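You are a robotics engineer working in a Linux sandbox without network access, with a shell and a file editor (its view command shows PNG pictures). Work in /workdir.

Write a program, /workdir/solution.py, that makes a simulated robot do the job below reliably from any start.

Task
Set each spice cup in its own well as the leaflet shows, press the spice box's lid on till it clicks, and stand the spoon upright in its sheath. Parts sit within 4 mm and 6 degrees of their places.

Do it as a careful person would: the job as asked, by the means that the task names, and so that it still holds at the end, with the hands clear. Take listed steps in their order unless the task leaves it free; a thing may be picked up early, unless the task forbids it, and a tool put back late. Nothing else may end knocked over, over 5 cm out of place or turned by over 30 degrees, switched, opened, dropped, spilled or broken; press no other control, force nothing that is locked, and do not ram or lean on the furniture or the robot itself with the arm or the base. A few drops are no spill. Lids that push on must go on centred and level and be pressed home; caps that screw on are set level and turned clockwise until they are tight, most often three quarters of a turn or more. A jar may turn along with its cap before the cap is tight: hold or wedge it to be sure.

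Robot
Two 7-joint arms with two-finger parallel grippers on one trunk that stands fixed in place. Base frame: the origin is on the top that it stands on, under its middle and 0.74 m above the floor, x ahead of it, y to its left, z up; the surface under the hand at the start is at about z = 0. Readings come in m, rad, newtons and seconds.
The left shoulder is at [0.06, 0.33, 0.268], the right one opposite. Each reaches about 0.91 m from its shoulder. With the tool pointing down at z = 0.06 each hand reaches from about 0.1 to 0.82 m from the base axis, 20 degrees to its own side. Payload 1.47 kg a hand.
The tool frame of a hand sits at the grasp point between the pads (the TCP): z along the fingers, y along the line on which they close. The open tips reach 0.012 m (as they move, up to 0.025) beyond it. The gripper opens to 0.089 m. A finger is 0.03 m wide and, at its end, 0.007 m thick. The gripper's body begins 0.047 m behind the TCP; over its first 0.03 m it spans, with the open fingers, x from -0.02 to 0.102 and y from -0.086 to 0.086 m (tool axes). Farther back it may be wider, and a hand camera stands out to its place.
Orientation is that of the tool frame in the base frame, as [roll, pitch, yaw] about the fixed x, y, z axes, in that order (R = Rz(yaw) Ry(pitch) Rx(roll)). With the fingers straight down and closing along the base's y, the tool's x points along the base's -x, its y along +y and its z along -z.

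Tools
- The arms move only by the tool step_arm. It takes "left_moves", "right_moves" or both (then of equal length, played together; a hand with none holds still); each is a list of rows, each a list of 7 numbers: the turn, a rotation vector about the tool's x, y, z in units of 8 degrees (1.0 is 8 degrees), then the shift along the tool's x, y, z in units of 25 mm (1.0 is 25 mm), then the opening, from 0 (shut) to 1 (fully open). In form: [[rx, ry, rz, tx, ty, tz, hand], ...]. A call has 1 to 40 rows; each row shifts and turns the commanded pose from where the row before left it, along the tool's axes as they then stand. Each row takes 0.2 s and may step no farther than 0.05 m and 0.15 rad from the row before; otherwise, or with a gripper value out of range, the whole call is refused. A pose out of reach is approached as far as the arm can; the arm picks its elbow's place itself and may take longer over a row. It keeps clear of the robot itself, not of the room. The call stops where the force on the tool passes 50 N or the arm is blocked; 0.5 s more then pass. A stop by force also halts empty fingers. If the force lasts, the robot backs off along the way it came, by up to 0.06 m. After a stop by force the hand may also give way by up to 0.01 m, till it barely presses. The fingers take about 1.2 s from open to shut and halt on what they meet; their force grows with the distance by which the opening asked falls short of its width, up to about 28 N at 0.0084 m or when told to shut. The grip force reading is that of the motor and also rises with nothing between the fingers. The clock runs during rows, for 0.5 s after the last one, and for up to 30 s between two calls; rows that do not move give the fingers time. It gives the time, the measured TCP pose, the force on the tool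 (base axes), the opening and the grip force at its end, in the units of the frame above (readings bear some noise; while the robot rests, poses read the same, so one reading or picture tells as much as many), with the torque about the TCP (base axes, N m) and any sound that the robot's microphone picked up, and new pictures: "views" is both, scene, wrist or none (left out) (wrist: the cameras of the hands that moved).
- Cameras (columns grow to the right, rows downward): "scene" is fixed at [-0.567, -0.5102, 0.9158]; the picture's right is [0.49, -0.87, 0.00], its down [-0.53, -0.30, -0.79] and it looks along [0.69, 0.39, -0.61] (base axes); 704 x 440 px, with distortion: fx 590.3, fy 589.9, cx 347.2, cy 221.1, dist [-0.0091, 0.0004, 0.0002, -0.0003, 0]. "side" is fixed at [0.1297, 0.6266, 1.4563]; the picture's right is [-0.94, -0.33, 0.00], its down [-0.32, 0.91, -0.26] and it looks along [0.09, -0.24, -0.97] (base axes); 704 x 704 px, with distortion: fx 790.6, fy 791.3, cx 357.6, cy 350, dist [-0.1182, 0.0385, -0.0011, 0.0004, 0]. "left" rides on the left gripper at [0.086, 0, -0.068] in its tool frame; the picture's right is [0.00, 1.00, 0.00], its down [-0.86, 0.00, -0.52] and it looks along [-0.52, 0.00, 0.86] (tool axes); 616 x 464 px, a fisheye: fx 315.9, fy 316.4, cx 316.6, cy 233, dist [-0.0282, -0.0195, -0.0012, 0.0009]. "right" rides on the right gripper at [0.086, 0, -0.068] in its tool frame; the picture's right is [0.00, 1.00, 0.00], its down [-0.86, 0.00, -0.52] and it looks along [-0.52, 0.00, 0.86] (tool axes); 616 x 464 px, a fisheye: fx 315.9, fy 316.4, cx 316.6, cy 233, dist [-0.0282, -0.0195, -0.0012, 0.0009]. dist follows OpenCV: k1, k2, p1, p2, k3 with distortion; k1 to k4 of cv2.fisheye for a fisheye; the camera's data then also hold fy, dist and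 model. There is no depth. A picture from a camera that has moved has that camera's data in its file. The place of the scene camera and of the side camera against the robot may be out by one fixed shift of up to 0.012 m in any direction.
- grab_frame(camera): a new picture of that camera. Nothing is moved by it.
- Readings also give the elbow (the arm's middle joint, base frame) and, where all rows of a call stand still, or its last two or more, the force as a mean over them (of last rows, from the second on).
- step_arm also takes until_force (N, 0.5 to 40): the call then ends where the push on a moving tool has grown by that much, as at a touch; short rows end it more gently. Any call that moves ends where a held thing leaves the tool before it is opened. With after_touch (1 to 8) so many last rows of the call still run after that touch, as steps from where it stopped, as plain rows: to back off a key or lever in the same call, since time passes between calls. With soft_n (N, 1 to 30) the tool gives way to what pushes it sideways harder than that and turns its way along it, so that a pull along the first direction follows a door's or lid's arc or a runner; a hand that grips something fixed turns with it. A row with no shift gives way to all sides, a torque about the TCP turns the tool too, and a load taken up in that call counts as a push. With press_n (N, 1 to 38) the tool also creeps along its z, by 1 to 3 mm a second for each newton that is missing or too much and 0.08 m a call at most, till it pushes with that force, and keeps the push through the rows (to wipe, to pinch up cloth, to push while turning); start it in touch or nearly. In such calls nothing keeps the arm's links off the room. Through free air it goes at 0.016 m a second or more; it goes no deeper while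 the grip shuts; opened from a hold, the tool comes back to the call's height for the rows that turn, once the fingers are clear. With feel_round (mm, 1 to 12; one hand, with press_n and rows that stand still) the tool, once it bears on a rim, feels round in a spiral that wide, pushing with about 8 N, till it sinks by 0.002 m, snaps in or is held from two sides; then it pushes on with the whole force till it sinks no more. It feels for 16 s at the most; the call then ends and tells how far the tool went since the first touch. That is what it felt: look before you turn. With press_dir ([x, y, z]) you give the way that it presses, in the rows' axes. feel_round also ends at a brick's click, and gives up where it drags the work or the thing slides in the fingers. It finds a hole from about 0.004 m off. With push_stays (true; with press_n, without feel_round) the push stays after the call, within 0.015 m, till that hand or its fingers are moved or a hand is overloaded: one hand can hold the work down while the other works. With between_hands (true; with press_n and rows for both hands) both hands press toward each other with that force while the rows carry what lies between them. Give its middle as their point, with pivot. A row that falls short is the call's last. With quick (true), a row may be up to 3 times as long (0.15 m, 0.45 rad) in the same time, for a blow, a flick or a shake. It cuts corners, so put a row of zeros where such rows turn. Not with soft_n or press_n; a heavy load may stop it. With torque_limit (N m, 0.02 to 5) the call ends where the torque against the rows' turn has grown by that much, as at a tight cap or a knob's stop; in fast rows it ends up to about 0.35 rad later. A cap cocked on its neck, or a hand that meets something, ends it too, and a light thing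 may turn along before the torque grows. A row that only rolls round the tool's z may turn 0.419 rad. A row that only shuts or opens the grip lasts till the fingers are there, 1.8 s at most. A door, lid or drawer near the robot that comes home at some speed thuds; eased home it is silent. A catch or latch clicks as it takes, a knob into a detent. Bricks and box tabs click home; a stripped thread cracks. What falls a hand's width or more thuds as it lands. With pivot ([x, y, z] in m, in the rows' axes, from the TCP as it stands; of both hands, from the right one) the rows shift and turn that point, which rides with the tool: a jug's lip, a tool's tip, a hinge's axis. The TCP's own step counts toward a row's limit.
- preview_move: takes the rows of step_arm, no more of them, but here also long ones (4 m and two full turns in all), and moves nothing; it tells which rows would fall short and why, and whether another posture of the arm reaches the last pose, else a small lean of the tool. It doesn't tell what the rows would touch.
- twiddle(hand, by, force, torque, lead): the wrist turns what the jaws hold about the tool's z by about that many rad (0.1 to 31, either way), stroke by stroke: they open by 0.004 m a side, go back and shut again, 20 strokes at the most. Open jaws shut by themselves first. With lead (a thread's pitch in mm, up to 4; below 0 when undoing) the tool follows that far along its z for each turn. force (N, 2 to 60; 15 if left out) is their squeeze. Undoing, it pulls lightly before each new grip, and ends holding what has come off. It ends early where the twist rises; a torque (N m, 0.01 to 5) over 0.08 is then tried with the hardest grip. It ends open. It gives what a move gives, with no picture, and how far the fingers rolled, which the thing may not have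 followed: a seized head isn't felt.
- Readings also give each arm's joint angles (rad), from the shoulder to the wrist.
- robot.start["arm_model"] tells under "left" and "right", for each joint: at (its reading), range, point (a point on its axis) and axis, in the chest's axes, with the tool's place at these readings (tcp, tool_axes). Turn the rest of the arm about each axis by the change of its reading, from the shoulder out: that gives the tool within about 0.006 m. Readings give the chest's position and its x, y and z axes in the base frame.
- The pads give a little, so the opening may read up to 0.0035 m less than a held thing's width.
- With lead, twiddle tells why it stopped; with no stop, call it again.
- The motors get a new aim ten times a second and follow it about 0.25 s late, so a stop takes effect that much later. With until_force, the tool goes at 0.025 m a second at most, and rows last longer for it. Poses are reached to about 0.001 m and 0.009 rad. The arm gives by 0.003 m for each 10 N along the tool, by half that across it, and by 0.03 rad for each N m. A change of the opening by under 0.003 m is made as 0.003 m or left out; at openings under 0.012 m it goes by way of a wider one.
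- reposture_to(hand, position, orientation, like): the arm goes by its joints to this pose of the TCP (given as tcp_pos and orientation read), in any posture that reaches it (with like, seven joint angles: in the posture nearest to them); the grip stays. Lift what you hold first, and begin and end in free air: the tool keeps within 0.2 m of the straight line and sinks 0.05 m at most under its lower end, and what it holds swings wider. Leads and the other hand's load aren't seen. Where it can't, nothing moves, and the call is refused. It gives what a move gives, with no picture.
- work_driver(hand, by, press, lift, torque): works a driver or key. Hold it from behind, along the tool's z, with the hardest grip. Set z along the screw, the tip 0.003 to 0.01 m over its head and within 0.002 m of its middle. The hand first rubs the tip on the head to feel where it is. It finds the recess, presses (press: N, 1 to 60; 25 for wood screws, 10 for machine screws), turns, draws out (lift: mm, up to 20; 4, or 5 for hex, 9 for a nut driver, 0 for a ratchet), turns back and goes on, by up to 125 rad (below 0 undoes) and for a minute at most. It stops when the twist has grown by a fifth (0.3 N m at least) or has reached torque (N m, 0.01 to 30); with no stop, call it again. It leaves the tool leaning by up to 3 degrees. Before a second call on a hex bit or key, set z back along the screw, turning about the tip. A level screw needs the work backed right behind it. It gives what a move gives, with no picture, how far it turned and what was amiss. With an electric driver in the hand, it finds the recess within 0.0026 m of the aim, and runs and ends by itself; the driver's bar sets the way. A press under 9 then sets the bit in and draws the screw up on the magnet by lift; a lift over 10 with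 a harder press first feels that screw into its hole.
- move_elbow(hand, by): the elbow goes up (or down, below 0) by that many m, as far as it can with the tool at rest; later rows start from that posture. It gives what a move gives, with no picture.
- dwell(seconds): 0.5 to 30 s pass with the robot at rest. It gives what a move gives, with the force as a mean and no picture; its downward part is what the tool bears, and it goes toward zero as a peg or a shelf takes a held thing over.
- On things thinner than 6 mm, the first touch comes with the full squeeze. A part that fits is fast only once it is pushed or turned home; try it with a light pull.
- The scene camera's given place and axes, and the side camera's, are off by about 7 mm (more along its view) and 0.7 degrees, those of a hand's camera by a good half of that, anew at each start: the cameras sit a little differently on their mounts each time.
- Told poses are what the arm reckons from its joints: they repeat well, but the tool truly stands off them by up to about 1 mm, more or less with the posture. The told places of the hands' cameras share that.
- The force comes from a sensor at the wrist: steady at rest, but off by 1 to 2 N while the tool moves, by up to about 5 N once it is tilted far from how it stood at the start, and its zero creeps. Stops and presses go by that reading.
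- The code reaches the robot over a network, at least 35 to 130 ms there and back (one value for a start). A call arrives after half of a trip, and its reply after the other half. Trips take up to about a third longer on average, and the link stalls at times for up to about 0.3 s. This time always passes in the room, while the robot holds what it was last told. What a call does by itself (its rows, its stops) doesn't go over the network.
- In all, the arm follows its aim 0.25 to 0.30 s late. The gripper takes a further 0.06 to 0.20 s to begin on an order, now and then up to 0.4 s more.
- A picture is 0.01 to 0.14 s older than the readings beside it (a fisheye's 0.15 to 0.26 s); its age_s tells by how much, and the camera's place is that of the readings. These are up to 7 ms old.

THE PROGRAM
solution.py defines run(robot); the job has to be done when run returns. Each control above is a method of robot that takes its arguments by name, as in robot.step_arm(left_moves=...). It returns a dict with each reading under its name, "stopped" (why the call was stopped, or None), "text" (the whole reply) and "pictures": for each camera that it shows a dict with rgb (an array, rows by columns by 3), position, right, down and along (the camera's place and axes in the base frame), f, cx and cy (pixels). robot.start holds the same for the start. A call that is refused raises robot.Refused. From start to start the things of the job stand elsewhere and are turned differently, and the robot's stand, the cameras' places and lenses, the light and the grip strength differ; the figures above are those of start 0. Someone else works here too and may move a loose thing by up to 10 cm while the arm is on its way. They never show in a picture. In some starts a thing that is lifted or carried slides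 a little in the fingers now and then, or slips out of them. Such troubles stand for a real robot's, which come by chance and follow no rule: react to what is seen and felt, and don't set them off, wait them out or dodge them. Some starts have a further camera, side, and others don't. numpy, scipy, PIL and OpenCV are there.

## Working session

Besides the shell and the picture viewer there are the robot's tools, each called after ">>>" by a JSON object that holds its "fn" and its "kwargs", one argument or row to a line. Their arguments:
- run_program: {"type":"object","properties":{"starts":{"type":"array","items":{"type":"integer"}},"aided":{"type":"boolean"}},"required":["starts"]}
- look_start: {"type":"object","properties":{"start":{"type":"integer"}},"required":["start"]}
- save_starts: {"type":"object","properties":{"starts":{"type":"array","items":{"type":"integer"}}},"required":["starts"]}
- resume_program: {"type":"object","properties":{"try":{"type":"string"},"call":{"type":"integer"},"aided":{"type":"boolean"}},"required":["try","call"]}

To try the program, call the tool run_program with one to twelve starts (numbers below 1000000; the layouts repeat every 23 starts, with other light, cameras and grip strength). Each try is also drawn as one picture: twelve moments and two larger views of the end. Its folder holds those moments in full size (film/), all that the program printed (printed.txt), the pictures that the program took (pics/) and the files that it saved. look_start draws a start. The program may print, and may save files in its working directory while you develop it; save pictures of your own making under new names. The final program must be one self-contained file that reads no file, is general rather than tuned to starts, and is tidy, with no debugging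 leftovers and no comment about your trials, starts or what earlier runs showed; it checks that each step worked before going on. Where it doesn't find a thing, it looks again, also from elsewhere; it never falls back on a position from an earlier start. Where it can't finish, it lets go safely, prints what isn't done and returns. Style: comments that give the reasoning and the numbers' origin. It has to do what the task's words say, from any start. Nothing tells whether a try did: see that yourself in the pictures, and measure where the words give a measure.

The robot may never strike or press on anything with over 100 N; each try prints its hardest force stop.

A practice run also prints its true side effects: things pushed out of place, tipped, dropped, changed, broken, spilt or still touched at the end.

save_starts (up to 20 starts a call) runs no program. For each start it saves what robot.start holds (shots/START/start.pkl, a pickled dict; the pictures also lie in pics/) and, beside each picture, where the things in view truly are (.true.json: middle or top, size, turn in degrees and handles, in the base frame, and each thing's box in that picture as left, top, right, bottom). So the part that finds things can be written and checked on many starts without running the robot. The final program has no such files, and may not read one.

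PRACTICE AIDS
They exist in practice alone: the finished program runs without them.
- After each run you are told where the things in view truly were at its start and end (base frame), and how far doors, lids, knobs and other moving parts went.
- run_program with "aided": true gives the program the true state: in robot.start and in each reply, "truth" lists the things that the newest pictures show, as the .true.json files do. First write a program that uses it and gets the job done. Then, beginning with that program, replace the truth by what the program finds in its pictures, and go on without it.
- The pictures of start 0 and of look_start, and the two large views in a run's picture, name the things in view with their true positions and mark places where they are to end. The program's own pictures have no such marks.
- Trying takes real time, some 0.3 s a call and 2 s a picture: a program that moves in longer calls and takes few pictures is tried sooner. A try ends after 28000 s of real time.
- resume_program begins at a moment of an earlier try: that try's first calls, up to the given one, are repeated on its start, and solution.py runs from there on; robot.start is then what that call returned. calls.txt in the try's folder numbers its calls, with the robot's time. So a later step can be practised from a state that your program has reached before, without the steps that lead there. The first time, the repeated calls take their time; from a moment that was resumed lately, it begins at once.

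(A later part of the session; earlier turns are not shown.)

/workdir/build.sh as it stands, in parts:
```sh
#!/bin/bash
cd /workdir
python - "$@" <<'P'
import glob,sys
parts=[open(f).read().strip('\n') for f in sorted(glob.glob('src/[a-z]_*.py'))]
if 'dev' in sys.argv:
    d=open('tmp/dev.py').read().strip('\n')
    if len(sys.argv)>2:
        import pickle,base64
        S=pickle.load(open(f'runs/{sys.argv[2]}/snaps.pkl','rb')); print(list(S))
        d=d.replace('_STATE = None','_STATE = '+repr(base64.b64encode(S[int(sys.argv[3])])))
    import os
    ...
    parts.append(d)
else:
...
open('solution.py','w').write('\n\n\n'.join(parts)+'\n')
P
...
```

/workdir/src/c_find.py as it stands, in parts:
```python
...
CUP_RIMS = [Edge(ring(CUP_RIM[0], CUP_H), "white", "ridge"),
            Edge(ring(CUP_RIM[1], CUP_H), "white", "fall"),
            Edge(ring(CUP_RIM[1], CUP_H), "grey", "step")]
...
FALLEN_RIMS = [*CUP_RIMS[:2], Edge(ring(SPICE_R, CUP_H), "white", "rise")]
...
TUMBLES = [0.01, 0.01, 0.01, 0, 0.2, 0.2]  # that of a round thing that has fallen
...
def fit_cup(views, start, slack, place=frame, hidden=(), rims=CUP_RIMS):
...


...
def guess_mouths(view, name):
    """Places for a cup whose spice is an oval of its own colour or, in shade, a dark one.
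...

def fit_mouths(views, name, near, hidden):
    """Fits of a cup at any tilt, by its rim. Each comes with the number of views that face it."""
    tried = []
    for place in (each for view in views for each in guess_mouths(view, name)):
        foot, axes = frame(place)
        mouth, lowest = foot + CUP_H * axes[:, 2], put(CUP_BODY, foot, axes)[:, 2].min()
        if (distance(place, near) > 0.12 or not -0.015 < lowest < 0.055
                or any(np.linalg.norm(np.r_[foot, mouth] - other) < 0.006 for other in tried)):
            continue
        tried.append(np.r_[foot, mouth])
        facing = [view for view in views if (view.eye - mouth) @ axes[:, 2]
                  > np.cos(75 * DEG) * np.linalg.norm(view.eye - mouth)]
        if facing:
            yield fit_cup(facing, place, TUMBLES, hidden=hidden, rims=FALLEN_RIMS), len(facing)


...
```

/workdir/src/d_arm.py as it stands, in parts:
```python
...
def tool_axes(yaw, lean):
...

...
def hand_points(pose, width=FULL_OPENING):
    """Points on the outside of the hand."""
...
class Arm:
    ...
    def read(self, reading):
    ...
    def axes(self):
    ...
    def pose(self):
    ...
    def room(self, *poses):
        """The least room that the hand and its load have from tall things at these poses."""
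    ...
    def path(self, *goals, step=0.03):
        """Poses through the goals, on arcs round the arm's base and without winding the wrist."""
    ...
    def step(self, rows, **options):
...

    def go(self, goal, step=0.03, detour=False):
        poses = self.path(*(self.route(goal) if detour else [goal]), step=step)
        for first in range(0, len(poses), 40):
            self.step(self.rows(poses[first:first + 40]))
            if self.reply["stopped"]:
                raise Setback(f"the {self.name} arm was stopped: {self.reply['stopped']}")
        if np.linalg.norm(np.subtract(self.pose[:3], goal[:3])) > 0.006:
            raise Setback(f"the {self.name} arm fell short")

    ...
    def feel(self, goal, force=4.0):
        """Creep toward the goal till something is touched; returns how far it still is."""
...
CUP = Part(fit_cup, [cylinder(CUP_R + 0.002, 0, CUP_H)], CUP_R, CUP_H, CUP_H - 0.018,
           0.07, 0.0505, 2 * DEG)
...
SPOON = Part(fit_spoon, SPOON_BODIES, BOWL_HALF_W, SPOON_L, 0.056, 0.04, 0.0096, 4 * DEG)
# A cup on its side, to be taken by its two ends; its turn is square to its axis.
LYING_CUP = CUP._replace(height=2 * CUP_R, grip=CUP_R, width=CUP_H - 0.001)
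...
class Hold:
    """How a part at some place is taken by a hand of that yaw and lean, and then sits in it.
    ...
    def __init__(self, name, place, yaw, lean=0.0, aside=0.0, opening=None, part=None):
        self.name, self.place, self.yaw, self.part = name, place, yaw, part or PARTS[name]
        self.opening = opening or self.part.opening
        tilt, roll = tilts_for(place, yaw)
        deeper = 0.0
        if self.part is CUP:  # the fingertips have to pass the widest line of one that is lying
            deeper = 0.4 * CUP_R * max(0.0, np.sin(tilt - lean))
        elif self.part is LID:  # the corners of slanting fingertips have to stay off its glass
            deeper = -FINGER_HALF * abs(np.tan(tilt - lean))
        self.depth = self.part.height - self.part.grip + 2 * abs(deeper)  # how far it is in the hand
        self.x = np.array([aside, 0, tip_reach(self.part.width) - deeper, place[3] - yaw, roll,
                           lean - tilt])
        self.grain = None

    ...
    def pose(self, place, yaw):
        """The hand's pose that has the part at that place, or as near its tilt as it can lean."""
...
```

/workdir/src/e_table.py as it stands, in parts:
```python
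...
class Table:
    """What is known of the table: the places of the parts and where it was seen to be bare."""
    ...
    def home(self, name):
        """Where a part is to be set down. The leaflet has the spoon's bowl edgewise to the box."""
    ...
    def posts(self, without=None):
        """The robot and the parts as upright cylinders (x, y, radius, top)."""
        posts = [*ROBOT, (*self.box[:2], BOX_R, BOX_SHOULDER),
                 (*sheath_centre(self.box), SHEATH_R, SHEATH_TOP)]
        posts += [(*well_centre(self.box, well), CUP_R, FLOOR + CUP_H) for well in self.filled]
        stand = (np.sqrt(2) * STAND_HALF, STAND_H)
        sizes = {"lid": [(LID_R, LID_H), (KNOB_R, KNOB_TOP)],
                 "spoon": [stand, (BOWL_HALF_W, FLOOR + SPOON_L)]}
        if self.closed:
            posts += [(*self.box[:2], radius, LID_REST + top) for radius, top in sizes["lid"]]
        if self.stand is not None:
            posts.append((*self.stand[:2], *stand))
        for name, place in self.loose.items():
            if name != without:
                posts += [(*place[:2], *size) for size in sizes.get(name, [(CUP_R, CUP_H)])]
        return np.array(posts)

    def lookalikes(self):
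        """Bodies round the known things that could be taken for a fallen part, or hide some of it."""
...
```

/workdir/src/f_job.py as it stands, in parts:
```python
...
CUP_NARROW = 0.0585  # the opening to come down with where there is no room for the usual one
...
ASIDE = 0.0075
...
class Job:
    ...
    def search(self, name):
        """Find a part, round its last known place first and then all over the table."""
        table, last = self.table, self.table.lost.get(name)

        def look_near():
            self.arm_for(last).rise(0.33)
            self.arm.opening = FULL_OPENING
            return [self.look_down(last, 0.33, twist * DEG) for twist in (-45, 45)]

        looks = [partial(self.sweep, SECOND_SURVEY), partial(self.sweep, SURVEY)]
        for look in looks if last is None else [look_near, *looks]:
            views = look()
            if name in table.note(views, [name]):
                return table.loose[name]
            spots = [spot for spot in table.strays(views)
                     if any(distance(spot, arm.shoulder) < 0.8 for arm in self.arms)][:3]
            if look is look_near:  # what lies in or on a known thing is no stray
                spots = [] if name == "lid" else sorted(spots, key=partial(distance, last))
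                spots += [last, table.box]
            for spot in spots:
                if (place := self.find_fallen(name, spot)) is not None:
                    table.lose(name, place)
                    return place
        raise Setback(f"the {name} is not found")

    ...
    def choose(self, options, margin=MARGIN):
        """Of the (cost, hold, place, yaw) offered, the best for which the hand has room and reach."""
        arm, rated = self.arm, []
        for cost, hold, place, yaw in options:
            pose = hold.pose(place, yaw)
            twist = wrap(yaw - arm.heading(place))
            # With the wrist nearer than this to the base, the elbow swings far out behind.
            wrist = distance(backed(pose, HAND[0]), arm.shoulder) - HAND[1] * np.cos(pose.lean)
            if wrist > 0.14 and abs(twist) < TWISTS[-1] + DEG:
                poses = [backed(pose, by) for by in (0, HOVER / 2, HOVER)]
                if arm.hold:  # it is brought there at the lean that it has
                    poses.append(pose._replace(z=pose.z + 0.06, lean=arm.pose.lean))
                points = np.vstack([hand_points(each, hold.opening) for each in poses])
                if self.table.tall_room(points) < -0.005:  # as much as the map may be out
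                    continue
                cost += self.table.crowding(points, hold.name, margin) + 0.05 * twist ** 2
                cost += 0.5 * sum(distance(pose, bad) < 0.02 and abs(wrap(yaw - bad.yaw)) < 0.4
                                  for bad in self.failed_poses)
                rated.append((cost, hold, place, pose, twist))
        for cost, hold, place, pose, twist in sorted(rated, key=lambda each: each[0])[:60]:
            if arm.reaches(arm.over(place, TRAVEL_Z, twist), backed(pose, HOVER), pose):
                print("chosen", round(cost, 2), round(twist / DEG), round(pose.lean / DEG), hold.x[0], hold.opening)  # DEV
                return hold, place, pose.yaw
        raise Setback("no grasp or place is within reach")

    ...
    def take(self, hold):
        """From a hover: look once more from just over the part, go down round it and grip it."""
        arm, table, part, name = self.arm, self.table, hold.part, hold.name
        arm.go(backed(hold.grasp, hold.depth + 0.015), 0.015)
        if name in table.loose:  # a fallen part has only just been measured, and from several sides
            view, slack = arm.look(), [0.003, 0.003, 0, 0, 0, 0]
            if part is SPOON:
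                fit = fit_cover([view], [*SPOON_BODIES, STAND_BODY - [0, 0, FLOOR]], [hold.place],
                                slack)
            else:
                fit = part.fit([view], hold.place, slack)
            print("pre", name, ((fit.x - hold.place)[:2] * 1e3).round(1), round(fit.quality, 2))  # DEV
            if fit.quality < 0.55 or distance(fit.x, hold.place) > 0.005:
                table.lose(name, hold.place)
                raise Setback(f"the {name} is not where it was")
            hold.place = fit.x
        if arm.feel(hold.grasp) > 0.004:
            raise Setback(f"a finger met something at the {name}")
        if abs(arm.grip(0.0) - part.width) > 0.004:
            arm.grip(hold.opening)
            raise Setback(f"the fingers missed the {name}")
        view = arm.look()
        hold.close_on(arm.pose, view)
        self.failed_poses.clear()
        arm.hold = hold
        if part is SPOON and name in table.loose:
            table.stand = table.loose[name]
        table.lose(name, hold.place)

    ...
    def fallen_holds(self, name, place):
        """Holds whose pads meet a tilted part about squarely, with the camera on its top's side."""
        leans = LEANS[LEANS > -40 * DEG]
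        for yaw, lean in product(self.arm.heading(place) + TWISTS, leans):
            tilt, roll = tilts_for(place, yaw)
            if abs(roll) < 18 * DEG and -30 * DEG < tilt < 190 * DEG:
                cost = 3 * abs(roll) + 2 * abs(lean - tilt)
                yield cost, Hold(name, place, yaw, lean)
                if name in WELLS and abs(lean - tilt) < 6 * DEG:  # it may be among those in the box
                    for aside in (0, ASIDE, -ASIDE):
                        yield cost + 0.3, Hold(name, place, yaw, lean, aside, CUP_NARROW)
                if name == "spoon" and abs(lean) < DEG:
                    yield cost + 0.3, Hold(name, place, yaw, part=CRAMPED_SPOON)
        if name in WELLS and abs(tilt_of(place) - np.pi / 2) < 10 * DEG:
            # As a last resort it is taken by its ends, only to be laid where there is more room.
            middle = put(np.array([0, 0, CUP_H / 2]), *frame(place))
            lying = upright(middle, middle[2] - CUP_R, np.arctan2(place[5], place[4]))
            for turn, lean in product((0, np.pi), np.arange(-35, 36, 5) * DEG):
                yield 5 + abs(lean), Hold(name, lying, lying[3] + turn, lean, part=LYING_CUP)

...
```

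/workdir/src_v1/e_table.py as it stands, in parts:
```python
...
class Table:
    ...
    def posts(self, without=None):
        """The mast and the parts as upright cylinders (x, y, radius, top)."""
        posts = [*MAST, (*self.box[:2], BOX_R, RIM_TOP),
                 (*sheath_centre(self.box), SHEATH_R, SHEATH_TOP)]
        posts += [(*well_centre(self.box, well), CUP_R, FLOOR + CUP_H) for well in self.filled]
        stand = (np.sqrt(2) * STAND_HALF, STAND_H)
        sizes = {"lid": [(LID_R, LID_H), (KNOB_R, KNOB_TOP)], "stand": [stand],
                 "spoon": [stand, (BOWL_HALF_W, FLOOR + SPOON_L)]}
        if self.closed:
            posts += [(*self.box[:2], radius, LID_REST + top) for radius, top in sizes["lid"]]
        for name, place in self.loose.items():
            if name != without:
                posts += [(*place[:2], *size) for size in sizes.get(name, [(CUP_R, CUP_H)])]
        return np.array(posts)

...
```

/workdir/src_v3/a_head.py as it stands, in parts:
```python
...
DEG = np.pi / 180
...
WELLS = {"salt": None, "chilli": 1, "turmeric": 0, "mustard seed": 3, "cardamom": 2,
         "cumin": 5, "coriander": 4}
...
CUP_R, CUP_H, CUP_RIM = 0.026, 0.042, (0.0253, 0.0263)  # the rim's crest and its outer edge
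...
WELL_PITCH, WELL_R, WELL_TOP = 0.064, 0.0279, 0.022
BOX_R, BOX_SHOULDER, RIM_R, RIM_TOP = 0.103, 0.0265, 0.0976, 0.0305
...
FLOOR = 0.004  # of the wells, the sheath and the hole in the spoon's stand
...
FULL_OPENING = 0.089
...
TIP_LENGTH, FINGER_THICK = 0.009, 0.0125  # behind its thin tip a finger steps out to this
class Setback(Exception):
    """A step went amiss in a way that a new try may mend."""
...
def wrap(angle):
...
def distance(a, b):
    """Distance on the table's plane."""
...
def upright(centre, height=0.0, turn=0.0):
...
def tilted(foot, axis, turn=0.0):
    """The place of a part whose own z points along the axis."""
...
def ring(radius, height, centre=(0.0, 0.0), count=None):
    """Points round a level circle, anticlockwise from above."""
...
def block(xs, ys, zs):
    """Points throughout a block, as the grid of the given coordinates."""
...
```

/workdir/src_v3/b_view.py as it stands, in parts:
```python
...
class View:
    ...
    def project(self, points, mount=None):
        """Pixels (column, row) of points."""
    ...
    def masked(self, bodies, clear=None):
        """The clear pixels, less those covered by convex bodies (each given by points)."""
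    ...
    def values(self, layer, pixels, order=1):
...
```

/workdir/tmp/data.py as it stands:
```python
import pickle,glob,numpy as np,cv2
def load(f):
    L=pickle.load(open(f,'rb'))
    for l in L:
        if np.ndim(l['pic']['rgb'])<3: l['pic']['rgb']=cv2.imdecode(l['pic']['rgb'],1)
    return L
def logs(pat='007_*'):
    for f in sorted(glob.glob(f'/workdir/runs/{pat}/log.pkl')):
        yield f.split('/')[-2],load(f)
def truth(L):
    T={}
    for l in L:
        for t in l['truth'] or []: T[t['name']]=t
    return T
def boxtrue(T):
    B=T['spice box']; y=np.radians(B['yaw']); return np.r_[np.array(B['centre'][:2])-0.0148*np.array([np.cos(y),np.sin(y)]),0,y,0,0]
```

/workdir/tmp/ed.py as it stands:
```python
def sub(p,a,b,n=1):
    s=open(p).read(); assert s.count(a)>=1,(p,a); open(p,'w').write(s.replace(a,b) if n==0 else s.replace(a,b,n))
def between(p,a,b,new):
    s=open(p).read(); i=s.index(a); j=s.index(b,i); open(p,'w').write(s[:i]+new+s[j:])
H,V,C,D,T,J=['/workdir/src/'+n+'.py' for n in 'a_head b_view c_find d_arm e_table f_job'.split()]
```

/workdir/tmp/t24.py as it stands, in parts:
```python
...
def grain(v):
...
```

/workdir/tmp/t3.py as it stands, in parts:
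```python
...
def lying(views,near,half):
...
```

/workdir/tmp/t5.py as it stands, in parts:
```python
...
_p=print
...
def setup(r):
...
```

View /workdir/tmp/a.png

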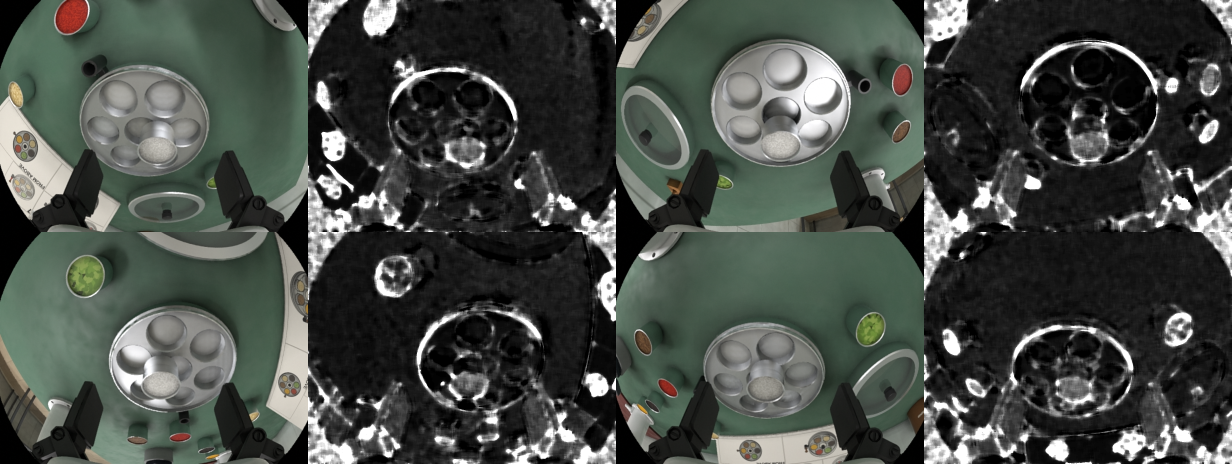

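```bash
cd /workdir; PYTHONPATH=tmp python - <<'E'
from ed import *
sub(C,'''def fit_mouths(views, name, near, hidden):
    """Fits of a cup at any tilt, by its rim. Each comes with the number of views that face it."""
    tried = []
    for place in (each for view in views for each in guess_mouths(view, name)):
''','''def guess_by_grain(views, near, hidden):
    """Places for a cup in the box, where salt differs from the steel only by its grain."""
    ticks = np.arange(-0.08, 0.08, 0.002)
    cells = block(near[0] + ticks, near[1] + ticks, np.arange(CUP_H, WELL_TOP + CUP_H + 0.004, 0.004))
    grainy = 0
    for view in views:
        fine = cv2.GaussianBlur(view.layers["white"], (0, 0), 0.7)
        rough = np.uint8(np.minimum(20 * abs(fine - cv2.medianBlur(fine, 5)), 255))
        # Edges are too thin to count in a median over half a cup's width.
        rough = np.float32(cv2.medianBlur(rough, 25) * view.masked(hidden))
        grainy += view.values(cv2.GaussianBlur(rough, (0, 0), 8), view.project(cells))
    # Upright, or tipped on to the bevel of its foot, which has it at 55 degrees.
    for axis in ([0, 0, 1], *ring(np.sin(55 * DEG), np.cos(55 * DEG), count=12)):
        yield tilted(cells[grainy.argmax()] - CUP_H * np.array(axis), axis)


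def fit_mouths(views, name, near, hidden):
    """Fits of a cup at any tilt, by its rim. Each comes with the number of views that face it."""
    guesses, tried = [each for view in views for each in guess_mouths(view, name)], []
    if name == "salt":
        guesses += guess_by_grain(views, near, hidden)
    for place in guesses:
''')
E
cd tmp; python mkfallen.py; cat > t7.py <<'E'
from lib import *
DS=pickle.load(open('fallen.pkl','rb'))
print(' '.join(str(i) for i,r in enumerate(DS) if r['name']=='salt'))
E
time python t5.py all $(python t7.py)
```

```text
98
none 1 020_start1 70 salt t0  NEG -> None good None bad (-0.14, 4, 0.46, 0.8, 23, 51) n16 1.7s
ok   2 020_start2 70 salt t88   -> (0.74, 0.61, 90, 2) good None bad (0.17, 1, 0.67, 1.0, 112, 52) n15 1.9s
ok   3 020_start2 79 salt t88   -> (0.74, 0.81, 90, 3) good (-0.46, 3, 0.35, 1.0, 46, 5) bad (-0.1, 1, 0.4, 1.0, 102, 41) n34 4.3s
ok   6 020_start3 69 salt t180   -> (0.84, 1.0, 180, 1) good (-0.16, 4, 0.46, 1.0, 12, 4) bad (0.5, 1, 1.0, 1.0, 83, 51) n37 4.0s
BAD  7 020_start3 79 salt t180  NEG -> (0.66, 0.97, 90, 5) good (-0.24, 4, 0.44, 0.96, 10, 4) bad (0.5, 1, 1.0, 1.0, 106, 64) n31 3.3s
ok   8 020_start3 87 salt t180   -> (0.86, 1.0, 180, 1) good (0.13, 4, 0.53, 1.0, 11, 4) bad (0.09, 2, 0.54, 1.0, 82, 47) n40 4.9s
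ok   9 020_start3 125 salt t88   -> (0.75, 1.0, 90, 1) good None bad (-0.47, 2, 0.27, 1.0, 57, 22) n13 1.5s
ok   10 020_start3 133 salt t88   -> (0.73, 1.0, 90, 1) good (-0.83, 4, 0.29, 1.0, 14, 3) bad (0.21, 1, 0.71, 1.0, 121, 38) n33 3.8s
BAD  17 020_start5 69 salt t0  NEG -> (0.91, 1.0, 180, 69) good None bad (0.5, 1, 1.0, 1.0, 83, 42) n43 4.1s
none 18 020_start5 79 salt t0   -> None good None bad (0.23, 2, 0.62, 1.0, 65, 74) n35 4.1s
BAD  19 020_start5 121 salt t0   -> (1.0, 1.0, 86, 109) good None bad (0.5, 1, 1.0, 1.0, 86, 109) n42 4.2s
ok   22 021_start3 69 salt t88   -> (0.79, 1.0, 90, 1) good (-0.91, 4, 0.27, 1.0, 25, 3) bad (0.27, 1, 0.77, 1.0, 119, 38) n34 3.9s
ok   23 021_start3 77 salt t88   -> (0.74, 1.0, 90, 0) good (-0.51, 4, 0.37, 1.0, 6, 4) bad (0.16, 1, 0.66, 1.0, 109, 62) n36 4.1s
BAD  25 021_start5 69 salt t0  NEG -> (0.87, 1.0, 180, 118) good None bad (0.5, 1, 1.0, 1.0, 83, 166) n50 5.3s
ok   26 021_start5 110 salt t88   -> (0.78, 1.0, 90, 0) good (-0.62, 4, 0.35, 1.0, 1, 5) bad (0.1, 1, 0.6, 1.0, 82, 31) n38 4.7s
ok   27 021_start5 118 salt t88   -> (0.77, 1.0, 90, 1) good (-0.79, 4, 0.3, 1.0, 15, 4) bad (0.22, 1, 0.72, 1.0, 116, 53) n40 4.6s
ok   46 028_start17 72 salt t88   -> (0.75, 1.0, 90, 1) good None bad (0.03, 1, 0.53, 1.0, 85, 29) n29 3.1s
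ok   47 028_start17 81 salt t88   -> (0.78, 1.0, 90, 0) good (-0.81, 4, 0.3, 1.0, 13, 4) bad (-0.01, 1, 0.49, 1.0, 79, 24) n34 4.3s
ok   63 029_start111 108 salt t88   -> (0.75, 0.9, 90, 1) good (-0.77, 4, 0.31, 1.0, 2, 5) bad (0.05, 1, 0.55, 1.0, 84, 46) n71 6.0s
ok   64 029_start111 117 salt t88   -> (0.78, 0.9, 90, 1) good (-0.55, 4, 0.35, 0.89, 18, 3) bad (0.0, 4, 0.5, 0.07, 5, 64) n66 6.4s
ok   65 029_start111 148 salt t88   -> (0.79, 1.0, 90, 2) good (-0.68, 4, 0.33, 1.0, 13, 4) bad (-0.0, 4, 0.0, 0.0, 3, 126) n42 4.8s
ok   66 029_start111 157 salt t88   -> (0.78, 1.0, 90, 1) good (-0.72, 4, 0.32, 1.0, 8, 4) bad (-0.0, 4, 0.0, 0.0, 13, 123) n47 5.3s
ok   73 033_start115 88 salt t88  NEG -> (0.7, 0.88, 90, 1) good (-0.89, 4, 0.28, 1.0, 20, 3) bad (-0.11, 2, 0.45, 1.0, 69, 14) n35 4.3s
ok   74 033_start115 135 salt t88   -> (0.76, 1.0, 90, 1) good (-0.49, 4, 0.38, 1.0, 17, 4) bad (-0.26, 2, 0.37, 1.0, 74, 37) n22 2.7s
ok   75 033_start115 147 salt t88   -> (0.73, 1.0, 90, 1) good (-0.62, 4, 0.35, 1.0, 11, 5) bad (0.07, 1, 0.57, 1.0, 82, 25) n31 3.6s
ok   76 033_start115 170 salt t89   -> (0.76, 1.0, 90, 1) good (-0.53, 4, 0.37, 1.0, 10, 4) bad (0.09, 1, 0.79, 0.33, 103, 84) n31 3.6s
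ok   77 033_start115 181 salt t89   -> (0.73, 1.0, 90, 2) good (-0.64, 4, 0.34, 1.0, 8, 4) bad (0.01, 1, 0.51, 1.0, 74, 42) n30 3.5s
ok   78 034_start123 86 salt t88   -> (0.8, 0.94, 90, 1) good None bad (0.22, 1, 0.72, 1.0, 115, 67) n32 3.7s
ok   79 034_start123 98 salt t88   -> (0.8, 0.98, 90, 1) good (-0.68, 4, 0.33, 1.0, 17, 3) bad (-0.11, 1, 0.39, 0.98, 81, 23) n32 3.8s
none 87 034_start126 121 salt t0 box  -> None good None bad (0.0, 2, 0.5, 0.91, 87, 91) n18 2.5s
none 88 034_start126 134 salt t0 box  -> None good None bad (0.02, 2, 0.51, 1.0, 56, 12) n13 1.7s
none 89 034_start126 176 salt t0 box NEG -> None good None bad (-0.6, 2, 0.2, 1.0, 62, 97) n14 2.2s
ok   90 034_start127 88 salt t180   -> (0.92, 1.0, 180, 1) good (-0.21, 4, 0.45, 1.0, 11, 5) bad (0.09, 2, 0.54, 1.0, 84, 38) n34 4.1s
ok   91 034_start127 100 salt t180   -> (0.96, 1.0, 180, 1) good (-0.15, 4, 0.46, 1.0, 11, 5) bad (0.5, 1, 1.0, 1.0, 81, 53) n32 3.5s
ok   92 034_start127 135 salt t88   -> (0.77, 1.0, 90, 0) good (-0.57, 4, 0.36, 1.0, 24, 4) bad (0.01, 1, 0.51, 1.0, 77, 44) n31 3.4s
ok   93 034_start127 147 salt t88   -> (0.78, 1.0, 90, 1) good (-0.51, 4, 0.37, 1.0, 5, 5) bad (-0.01, 1, 0.49, 1.0, 74, 29) n30 3.8s
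26 of 30 neg 6
real	2m53.267s
user	5m16.465s
sys	0m1.634s
```

```bash
cd /workdir/tmp; cat > t8.py <<'E'
from t5 import *
for i in (87,88):
    r=DS[i]; tb,V,c,pos,inbox,near=setup(r)
    G=list(guess_by_grain(V,near,tb.lookalikes()))
    _p(c,near,G[0])
    for s in (G[0],upright(c,.022)):
      for rim in [*CUP_RIMS,FALLEN_RIMS[2]]:
        f=fit_cup(V,s,TUMBLES,hidden=tb.lookalikes(),rims=[rim]); _p(rim.kind,f.x,round(f.quality,2),round(f.shown,2))
E
python t8.py
```

```text
Traceback (most recent call last):
  File "/workdir/tmp/t8.py", line 5, in <module>
    _p(c,near,G[0])
    ^^
NameError: name '_p' is not defined. Did you mean: 'np'?
```

```bash
cd /workdir/tmp; sed -i 's/_p(/print(/g; s/^from t5 import \*/from t5 import *\nfrom builtins import print/' t8.py; python t8.py
```

```text
[0.35  0.207 0.043] [0.3466 0.218  0.1502] [0.3506 0.208  0.012  0.     0.     0.    ]
ridge [ 0.3479  0.2069  0.0149  0.     -0.0311  0.0995] 0.46 1.0
fall [ 0.3486  0.2064  0.0151  0.     -0.0631  0.0656] 0.44 1.0
step [ 0.3484  0.2066  0.0151  0.     -0.0448  0.0737] 0.56 1.0
rise [0.3488 0.2188 0.0149 0.     0.2212 0.0859] 0.27 1.0
ridge [ 0.3495  0.2076  0.0217  0.     -0.0006 -0.0046] 0.79 1.0
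fall [0.3492 0.2077 0.0222 0.     0.0076 0.0082] 0.75 1.0
step [0.3491 0.2075 0.0221 0.     0.0005 0.0082] 0.83 1.0
rise [ 0.3501  0.2073  0.0214  0.     -0.013  -0.0275] 0.72 1.0
[0.35  0.207 0.043] [0.355  0.1854 0.1502] [0.347  0.2134 0.012  0.     0.     0.    ]
ridge [0.3471 0.215  0.0158 0.     0.0266 0.0032] 0.33 1.0
fall [ 0.3471  0.2097  0.0125  0.     -0.0984  0.003 ] 0.44 1.0
step [ 0.3463  0.2092  0.0132  0.     -0.0956  0.0271] 0.49 1.0
rise [ 0.3482  0.2135  0.0165  0.      0.0144 -0.0144] 0.26 1.0
ridge [ 0.3497  0.2071  0.0216  0.     -0.0087  0.0013] 0.82 1.0
fall [0.3497 0.2073 0.022  0.     0.001  0.0022] 0.78 1.0
step [0.3498 0.2074 0.022  0.     0.0026 0.0002] 0.85 1.0
rise [ 0.3502  0.207   0.0214  0.     -0.0157 -0.0136] 0.69 1.0
```

```bash
cd /workdir; PYTHONPATH=tmp python - <<'E'
from ed import *
between(C,'def guess_by_grain','def fit_mouths','''def guess_by_grain(views, near, hidden):
    """Places for a cup in the box, where salt differs from the steel only by its grain."""
    ticks, grains = np.arange(-0.08, 0.08, 0.001), []
    for view in views:
        fine = cv2.GaussianBlur(view.layers["white"], (0, 0), 0.7)
        rough = np.uint8(np.minimum(20 * abs(fine - cv2.medianBlur(fine, 5)), 255))
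        # Edges are too thin to count in a median over half a cup's width.
        grains.append(np.float32(cv2.medianBlur(rough, 25) * view.masked(hidden)))
    for height in (FLOOR, WELL_TOP):
        cells = block(near[0] + ticks, near[1] + ticks, [height + CUP_H])
        grainy = np.min([view.values(cv2.GaussianBlur(grain, (0, 0), 12), view.project(cells))
                         for view, grain in zip(views, grains)], 0)
        # Its mouth is as high when it stands on the bevel of its foot, tipped by 55 degrees.
        for axis in np.vstack([[0, 0, 1], ring(np.sin(55 * DEG), np.cos(55 * DEG), count=12)]):
            yield tilted(cells[grainy.argmax()] - CUP_H * axis, axis)


''')
E
cd tmp; grep -n "^def " ../src/c_find.py | sed -n 15,22p; sed -i 's/G\[0\]/G[13]/g; s/for s in (G\[13\],upright(c,.022))/for s in (G[13],)/' t8.py; python t8.py; python t5.py all 87 88
```

```text
157:def spot_stand(view, cups):
168:def ovals(layer, levels):
182:def guess_mouths(view, name):
200:def guess_by_grain(views, near, hidden):
217:def fit_mouths(views, name, near, hidden):
235:def fit_upside_down(views, near, hidden):
241:def fit_lying(views, near, hidden):
256:def spot_fallen_cup(views, name, near, lookalikes, known):
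[0.35  0.207 0.043] [0.3466 0.218  0.1502] [ 0.3506  0.211   0.022   0.     -0.      0.    ]
ridge [ 0.3495  0.2075  0.0217  0.     -0.0019 -0.0048] 0.81 1.0
fall [0.3492 0.2077 0.0222 0.     0.0068 0.0086] 0.75 1.0
step [0.3473 0.2091 0.0211 0.     0.0281 0.0508] 0.62 1.0
rise [ 0.35    0.2073  0.0215  0.     -0.0135 -0.0266] 0.72 1.0
[0.35  0.207 0.043] [0.355  0.1854 0.1502] [ 0.345   0.2054  0.022   0.     -0.      0.    ]
ridge [ 0.3498  0.2072  0.0217  0.     -0.0079  0.0009] 0.83 1.0
fall [0.3498 0.2074 0.022  0.     0.0014 0.0011] 0.79 1.0
step [0.3462 0.2097 0.0223 0.     0.0452 0.0663] 0.64 1.0
rise [ 0.3502  0.207   0.0214  0.     -0.0168 -0.014 ] 0.7 1.0
ok   87 034_start126 121 salt t0 box  -> (0.81, 1.0, 0, 1) good (1.22, 4, 0.81, 1.0, 0, 1) bad (0.0, 2, 0.5, 0.91, 87, 91) n31 3.9s
ok   88 034_start126 134 salt t0 box  -> (0.83, 1.0, 0, 1) good (1.33, 4, 0.83, 1.0, 0, 1) bad (-0.02, 2, 0.49, 1.0, 53, 9) n26 3.4s
2 of 2 neg 0
```

```bash
cd /workdir/tmp; cat > slips.py <<'E'
import glob,re,os,numpy as np,sys
n=0
for d in sorted(glob.glob('/workdir/runs/0[1-9]*')):
    run=os.path.basename(d)
    if run<sys.argv[1] or not os.path.exists(d+'/out.txt'): continue
    L=open(d+'/out.txt').read().split('\n')
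    if any('DROP' in l for l in L): continue
    n+=1
    for i,l in enumerate(L):
        if 'slipped' in l and 'Setback' in l:
            m=re.search(r'\]    (\S+) . t=(\S+) p=(\[.*?\])',L[i-1]); 
            if not m: continue
            p=eval(m.group(3)); res=''
            for k in L[i+1:]:
                if 'MOVED fallen' in k: res=k.split('fallen')[1]; q=np.array(k.split('[')[2].split(']')[0].split(),float); res+=' d=%.3f'%np.hypot(*(q[:2]-p[:2])); break
                if '/take/feel' in k: q=eval(re.search(r'p=(\[.*?\])',k).group(1)); res='standing d=%.3f'%np.hypot(q[0]-p[0],q[1]-p[1]); break
            print(run,l.split('the ')[1].split(' slip')[0],m.group(1)[-22:],'z',p[2],'->',res)
print(n,'runs')
E
python slips.py 010
```

```text
013_start4 mustard seed eat_cup/set_aside/look z 0.1042 -> 
016_start18 turmeric g_to_box/carry/lift/go z 0.1582 -> standing d=0.071
016_start19 lid g_to_box/carry/lift/go z 0.1184 -> standing d=0.005
016_start21 turmeric /bring_to_box/carry/go z 0.1058 -> standing d=0.047
016_start21 mustard seed /bring_to_box/carry/go z 0.1055 -> 
016_start26 cumin g_to_box/carry/lift/go z 0.1033 -> standing d=0.006
018_start18 coriander _cup/put_home/carry/go z 0.1055 ->  coriander [ 0.5005 -0.061   0.0216] 100 0.76 d=0.311
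029_start102 turmeric put_home/carry/lift/go z 0.1047 ->  turmeric [0.1954 0.1427 0.026 ] 90 0.82 d=0.065
029_start105 mustard seed _cup/put_home/carry/go z 0.1035 -> standing d=0.078
029_start106 coriander et_aside/carry/lift/go z 0.1051 -> standing d=0.005
029_start108 chilli _cup/put_home/carry/go z 0.1038 -> standing d=0.075
029_start108 mustard seed _cup/put_home/carry/go z 0.1038 ->  mustard seed [ 0.4357 -0.0393  0.0168] 80 0.81 d=0.075
029_start111 salt _cup/put_home/carry/go z 0.103 -> standing d=0.072
029_start111 salt _cup/put_home/carry/go z 0.1051 ->  salt [0.4156 0.344  0.026 ] 90 0.76 d=0.058
033_start108 chilli put_home/carry/lift/go z 0.1042 -> standing d=0.004
033_start115 salt cup/fetch/set_aside/go z 0.0805 ->  salt [0.2236 0.3313 0.026 ] 90 0.7 d=0.090
033_start115 cumin put_home/carry/lift/go z 0.1043 -> standing d=0.012
033_start115 lid _box/put_home/carry/go z 0.1181 ->  lid [0.5387 0.1875 0.0508] 13 0.8 d=0.031
033_start119 cumin _cup/put_home/carry/go z 0.1043 -> standing d=0.057
033_start119 coriander put_home/carry/lift/go z 0.1047 -> standing d=0.017
67 runs
```

```bash
cd /workdir; cp -r src src_v4; PYTHONPATH=tmp python - <<'E'
from ed import *
sub(T,'(*self.box[:2], BOX_R, BOX_SHOULDER),','(*self.box[:2], BOX_R, RIM_TOP),')
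sub(D,'''# A cup on its side, to be taken''','''# Among other cups, only the thin tips of the fingers may have room.
CRAMPED_CUP = CUP._replace(grip=CUP_H - TIP_LENGTH + 0.001)
# A cup on its side, to be taken''')
sub(D,'''        if self.part is CUP:  # the fingertips have to pass the widest line of one that is lying
            deeper = 0.4 * CUP_R * max(0.0, np.sin(tilt - lean))
''','''        if self.part is CUP or self.part is CRAMPED_CUP:
            # The fingertips have to pass the widest line of one that is lying.
            deeper = 0.6 * (CUP_H - self.part.grip) * max(0.0, np.sin(tilt - lean))
''')
sub(D,'''    def go(self, goal, step=0.03, detour=False):
        poses =''','''    def unroll(self):
        """A Pose has no roll, but a move that was stopped or fell short may have left some."""
        roll = Rotation.from_matrix(self.axes.T @ tool_axes(*self.pose[3:])).as_rotvec()
        if count := int(np.linalg.norm(roll) / 0.025):
            row = [*(roll / count / (8 * DEG)).tolist(), 0, 0, 0, self.opening / FULL_OPENING]
            self.step([row] * min(count, 40))

    def go(self, goal, step=0.03, detour=False):
        self.unroll()
        poses =''')
sub(J,'''                if name in WELLS and abs(lean - tilt) < 6 * DEG:  # it may be among those in the box
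                    for aside in (0, ASIDE, -ASIDE):
                        yield cost + 0.3, Hold(name, place, yaw, lean, aside, CUP_NARROW)
''','''                if name in WELLS and abs(roll) < 6 * DEG and -DEG < lean < tilt + DEG:
                    for aside in (0, ASIDE, -ASIDE):  # it may be among those in the box
                        yield cost + 0.3, Hold(name, place, yaw, lean, aside, CUP_NARROW)
                        yield cost + 1.0, Hold(name, place, yaw, lean, aside, CUP_NARROW, CRAMPED_CUP)
''')
sub(J,'''                cost += 0.5 * sum(distance(pose, bad) < 0.02 and abs(wrap(yaw - bad.yaw)) < 0.4
                                  for bad in self.failed_poses)
''','''                for bad in self.failed_poses:  # what differs from it by 6 mm or 20 degrees is new
                    change = np.r_[np.subtract(pose[:3], bad[:3]) / 0.006,
                                   wrap(np.subtract(pose[3:], bad[3:])) / (20 * DEG)]
                    cost += 1 / (1 + change @ change)
''')
sub(J,'''        if arm.feel(hold.grasp) > 0.004:
            raise Setback(f"a finger met something at the {name}")
''','''        # A fallen cup may lie against things, and the pads still hold it 10 mm over its middle.
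        if arm.feel(hold.grasp) > (0.004 if name in table.loose or name not in WELLS else 0.01):
            raise Setback(f"a finger met something at the {name}")
''')
sub(J,'''                     if any(distance(spot, arm.shoulder) < 0.8 for arm in self.arms)][:3]''','''                     if 0.1 < min(distance(spot, arm.shoulder) for arm in self.arms) < 0.8][:3]''')
E
cd tmp; cat > t9.py <<'E'
from lib import *
import zlib,time
S={c:pickle.loads(zlib.decompress(b)) for c,b in pickle.load(open('/workdir/runs/034_start128/snaps.pkl','rb')).items()}
s=S[max(S)]; tb=Table(); tb.__dict__.update(s['table']); place=tb.lost['chilli']; print(place,tb.box)
start=pickle.load(open(glob.glob('/workdir/shots/*/start.pkl')[0],'rb'))
class R: 
    start=start
job=Job(R()); job.table=tb
for a in job.arms: a.table=tb; a.reaches=lambda *a:True
def trial(place,n=4):
    job.failed_poses=[]
    for k in range(n):
        t0=time.time()
        h=job.choose((c,h,h.place,h.yaw) for c,h in job.fallen_holds('chilli',place))[0]; job.failed_poses.append(h.grasp)
        P=hand_points(h.grasp,h.opening); posts=tb.posts(); gaps=np.maximum(distance(P[:,None],posts)-posts[:,2],P[:,None,2]-posts[:,3]).min(0)
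        print('   grip',h.part.grip,'low',P[:,2].min().round(4),'gaps',np.sort(gaps)[:3],round(time.time()-t0,1))
trial(place)
tb.seated=[n for n in WELLS if n!='chilli']
print('full box'); trial(place,2)
print('upright'); trial(tb.home('chilli'),2)
E
python t9.py
```

```text
[ 0.4526  0.0983  0.023   0.     -0.4415  0.9044] [0.4368 0.162  0.     4.2077 0.     0.    ]
chosen 3.22 55 25 0.0075 0.0585
   grip 0.034 low 0.0369 gaps [0.003  0.0064 0.0506] 0.3
chosen 4.02 55 25 -0.0075 0.0585
   grip 0.034 low 0.0306 gaps [0.0001 0.003  0.0403] 0.3
chosen 4.26 60 10 0.0075 0.0585
   grip 0.034 low 0.0377 gaps [0.0028 0.0072 0.0583] 0.3
chosen 4.6 60 25 0.0 0.0585
   grip 0.034 low 0.0337 gaps [0.0022 0.0032 0.041 ] 0.3
full box
chosen 3.44 60 25 0.0075 0.0585
   grip 0.034 low 0.0369 gaps [0.0029 0.0064 0.0099] 0.3
chosen 4.25 60 10 0.0075 0.0585
   grip 0.034 low 0.0377 gaps [0.0028 0.0072 0.0114] 0.3
upright
chosen 1.88 0 0 -0.0075 0.0585
   grip 0.034 low 0.0394 gaps [0.0024 0.0089 0.0219] 1.5
chosen 2.02 -60 0 -0.0075 0.0585
   grip 0.034 low 0.0394 gaps [0.0024 0.0089 0.0219] 1.6
```

```bash
cd /workdir; DROP='{n:[(r.uniform(.75,1.05),r.uniform(-20,20),r.uniform(-12,12),r.uniform(-.025,.025),r.uniform(-.025,.025))] for n in WELLS if r.random()<.5}' ./build.sh dev
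```

```text
1914 solution.py
```

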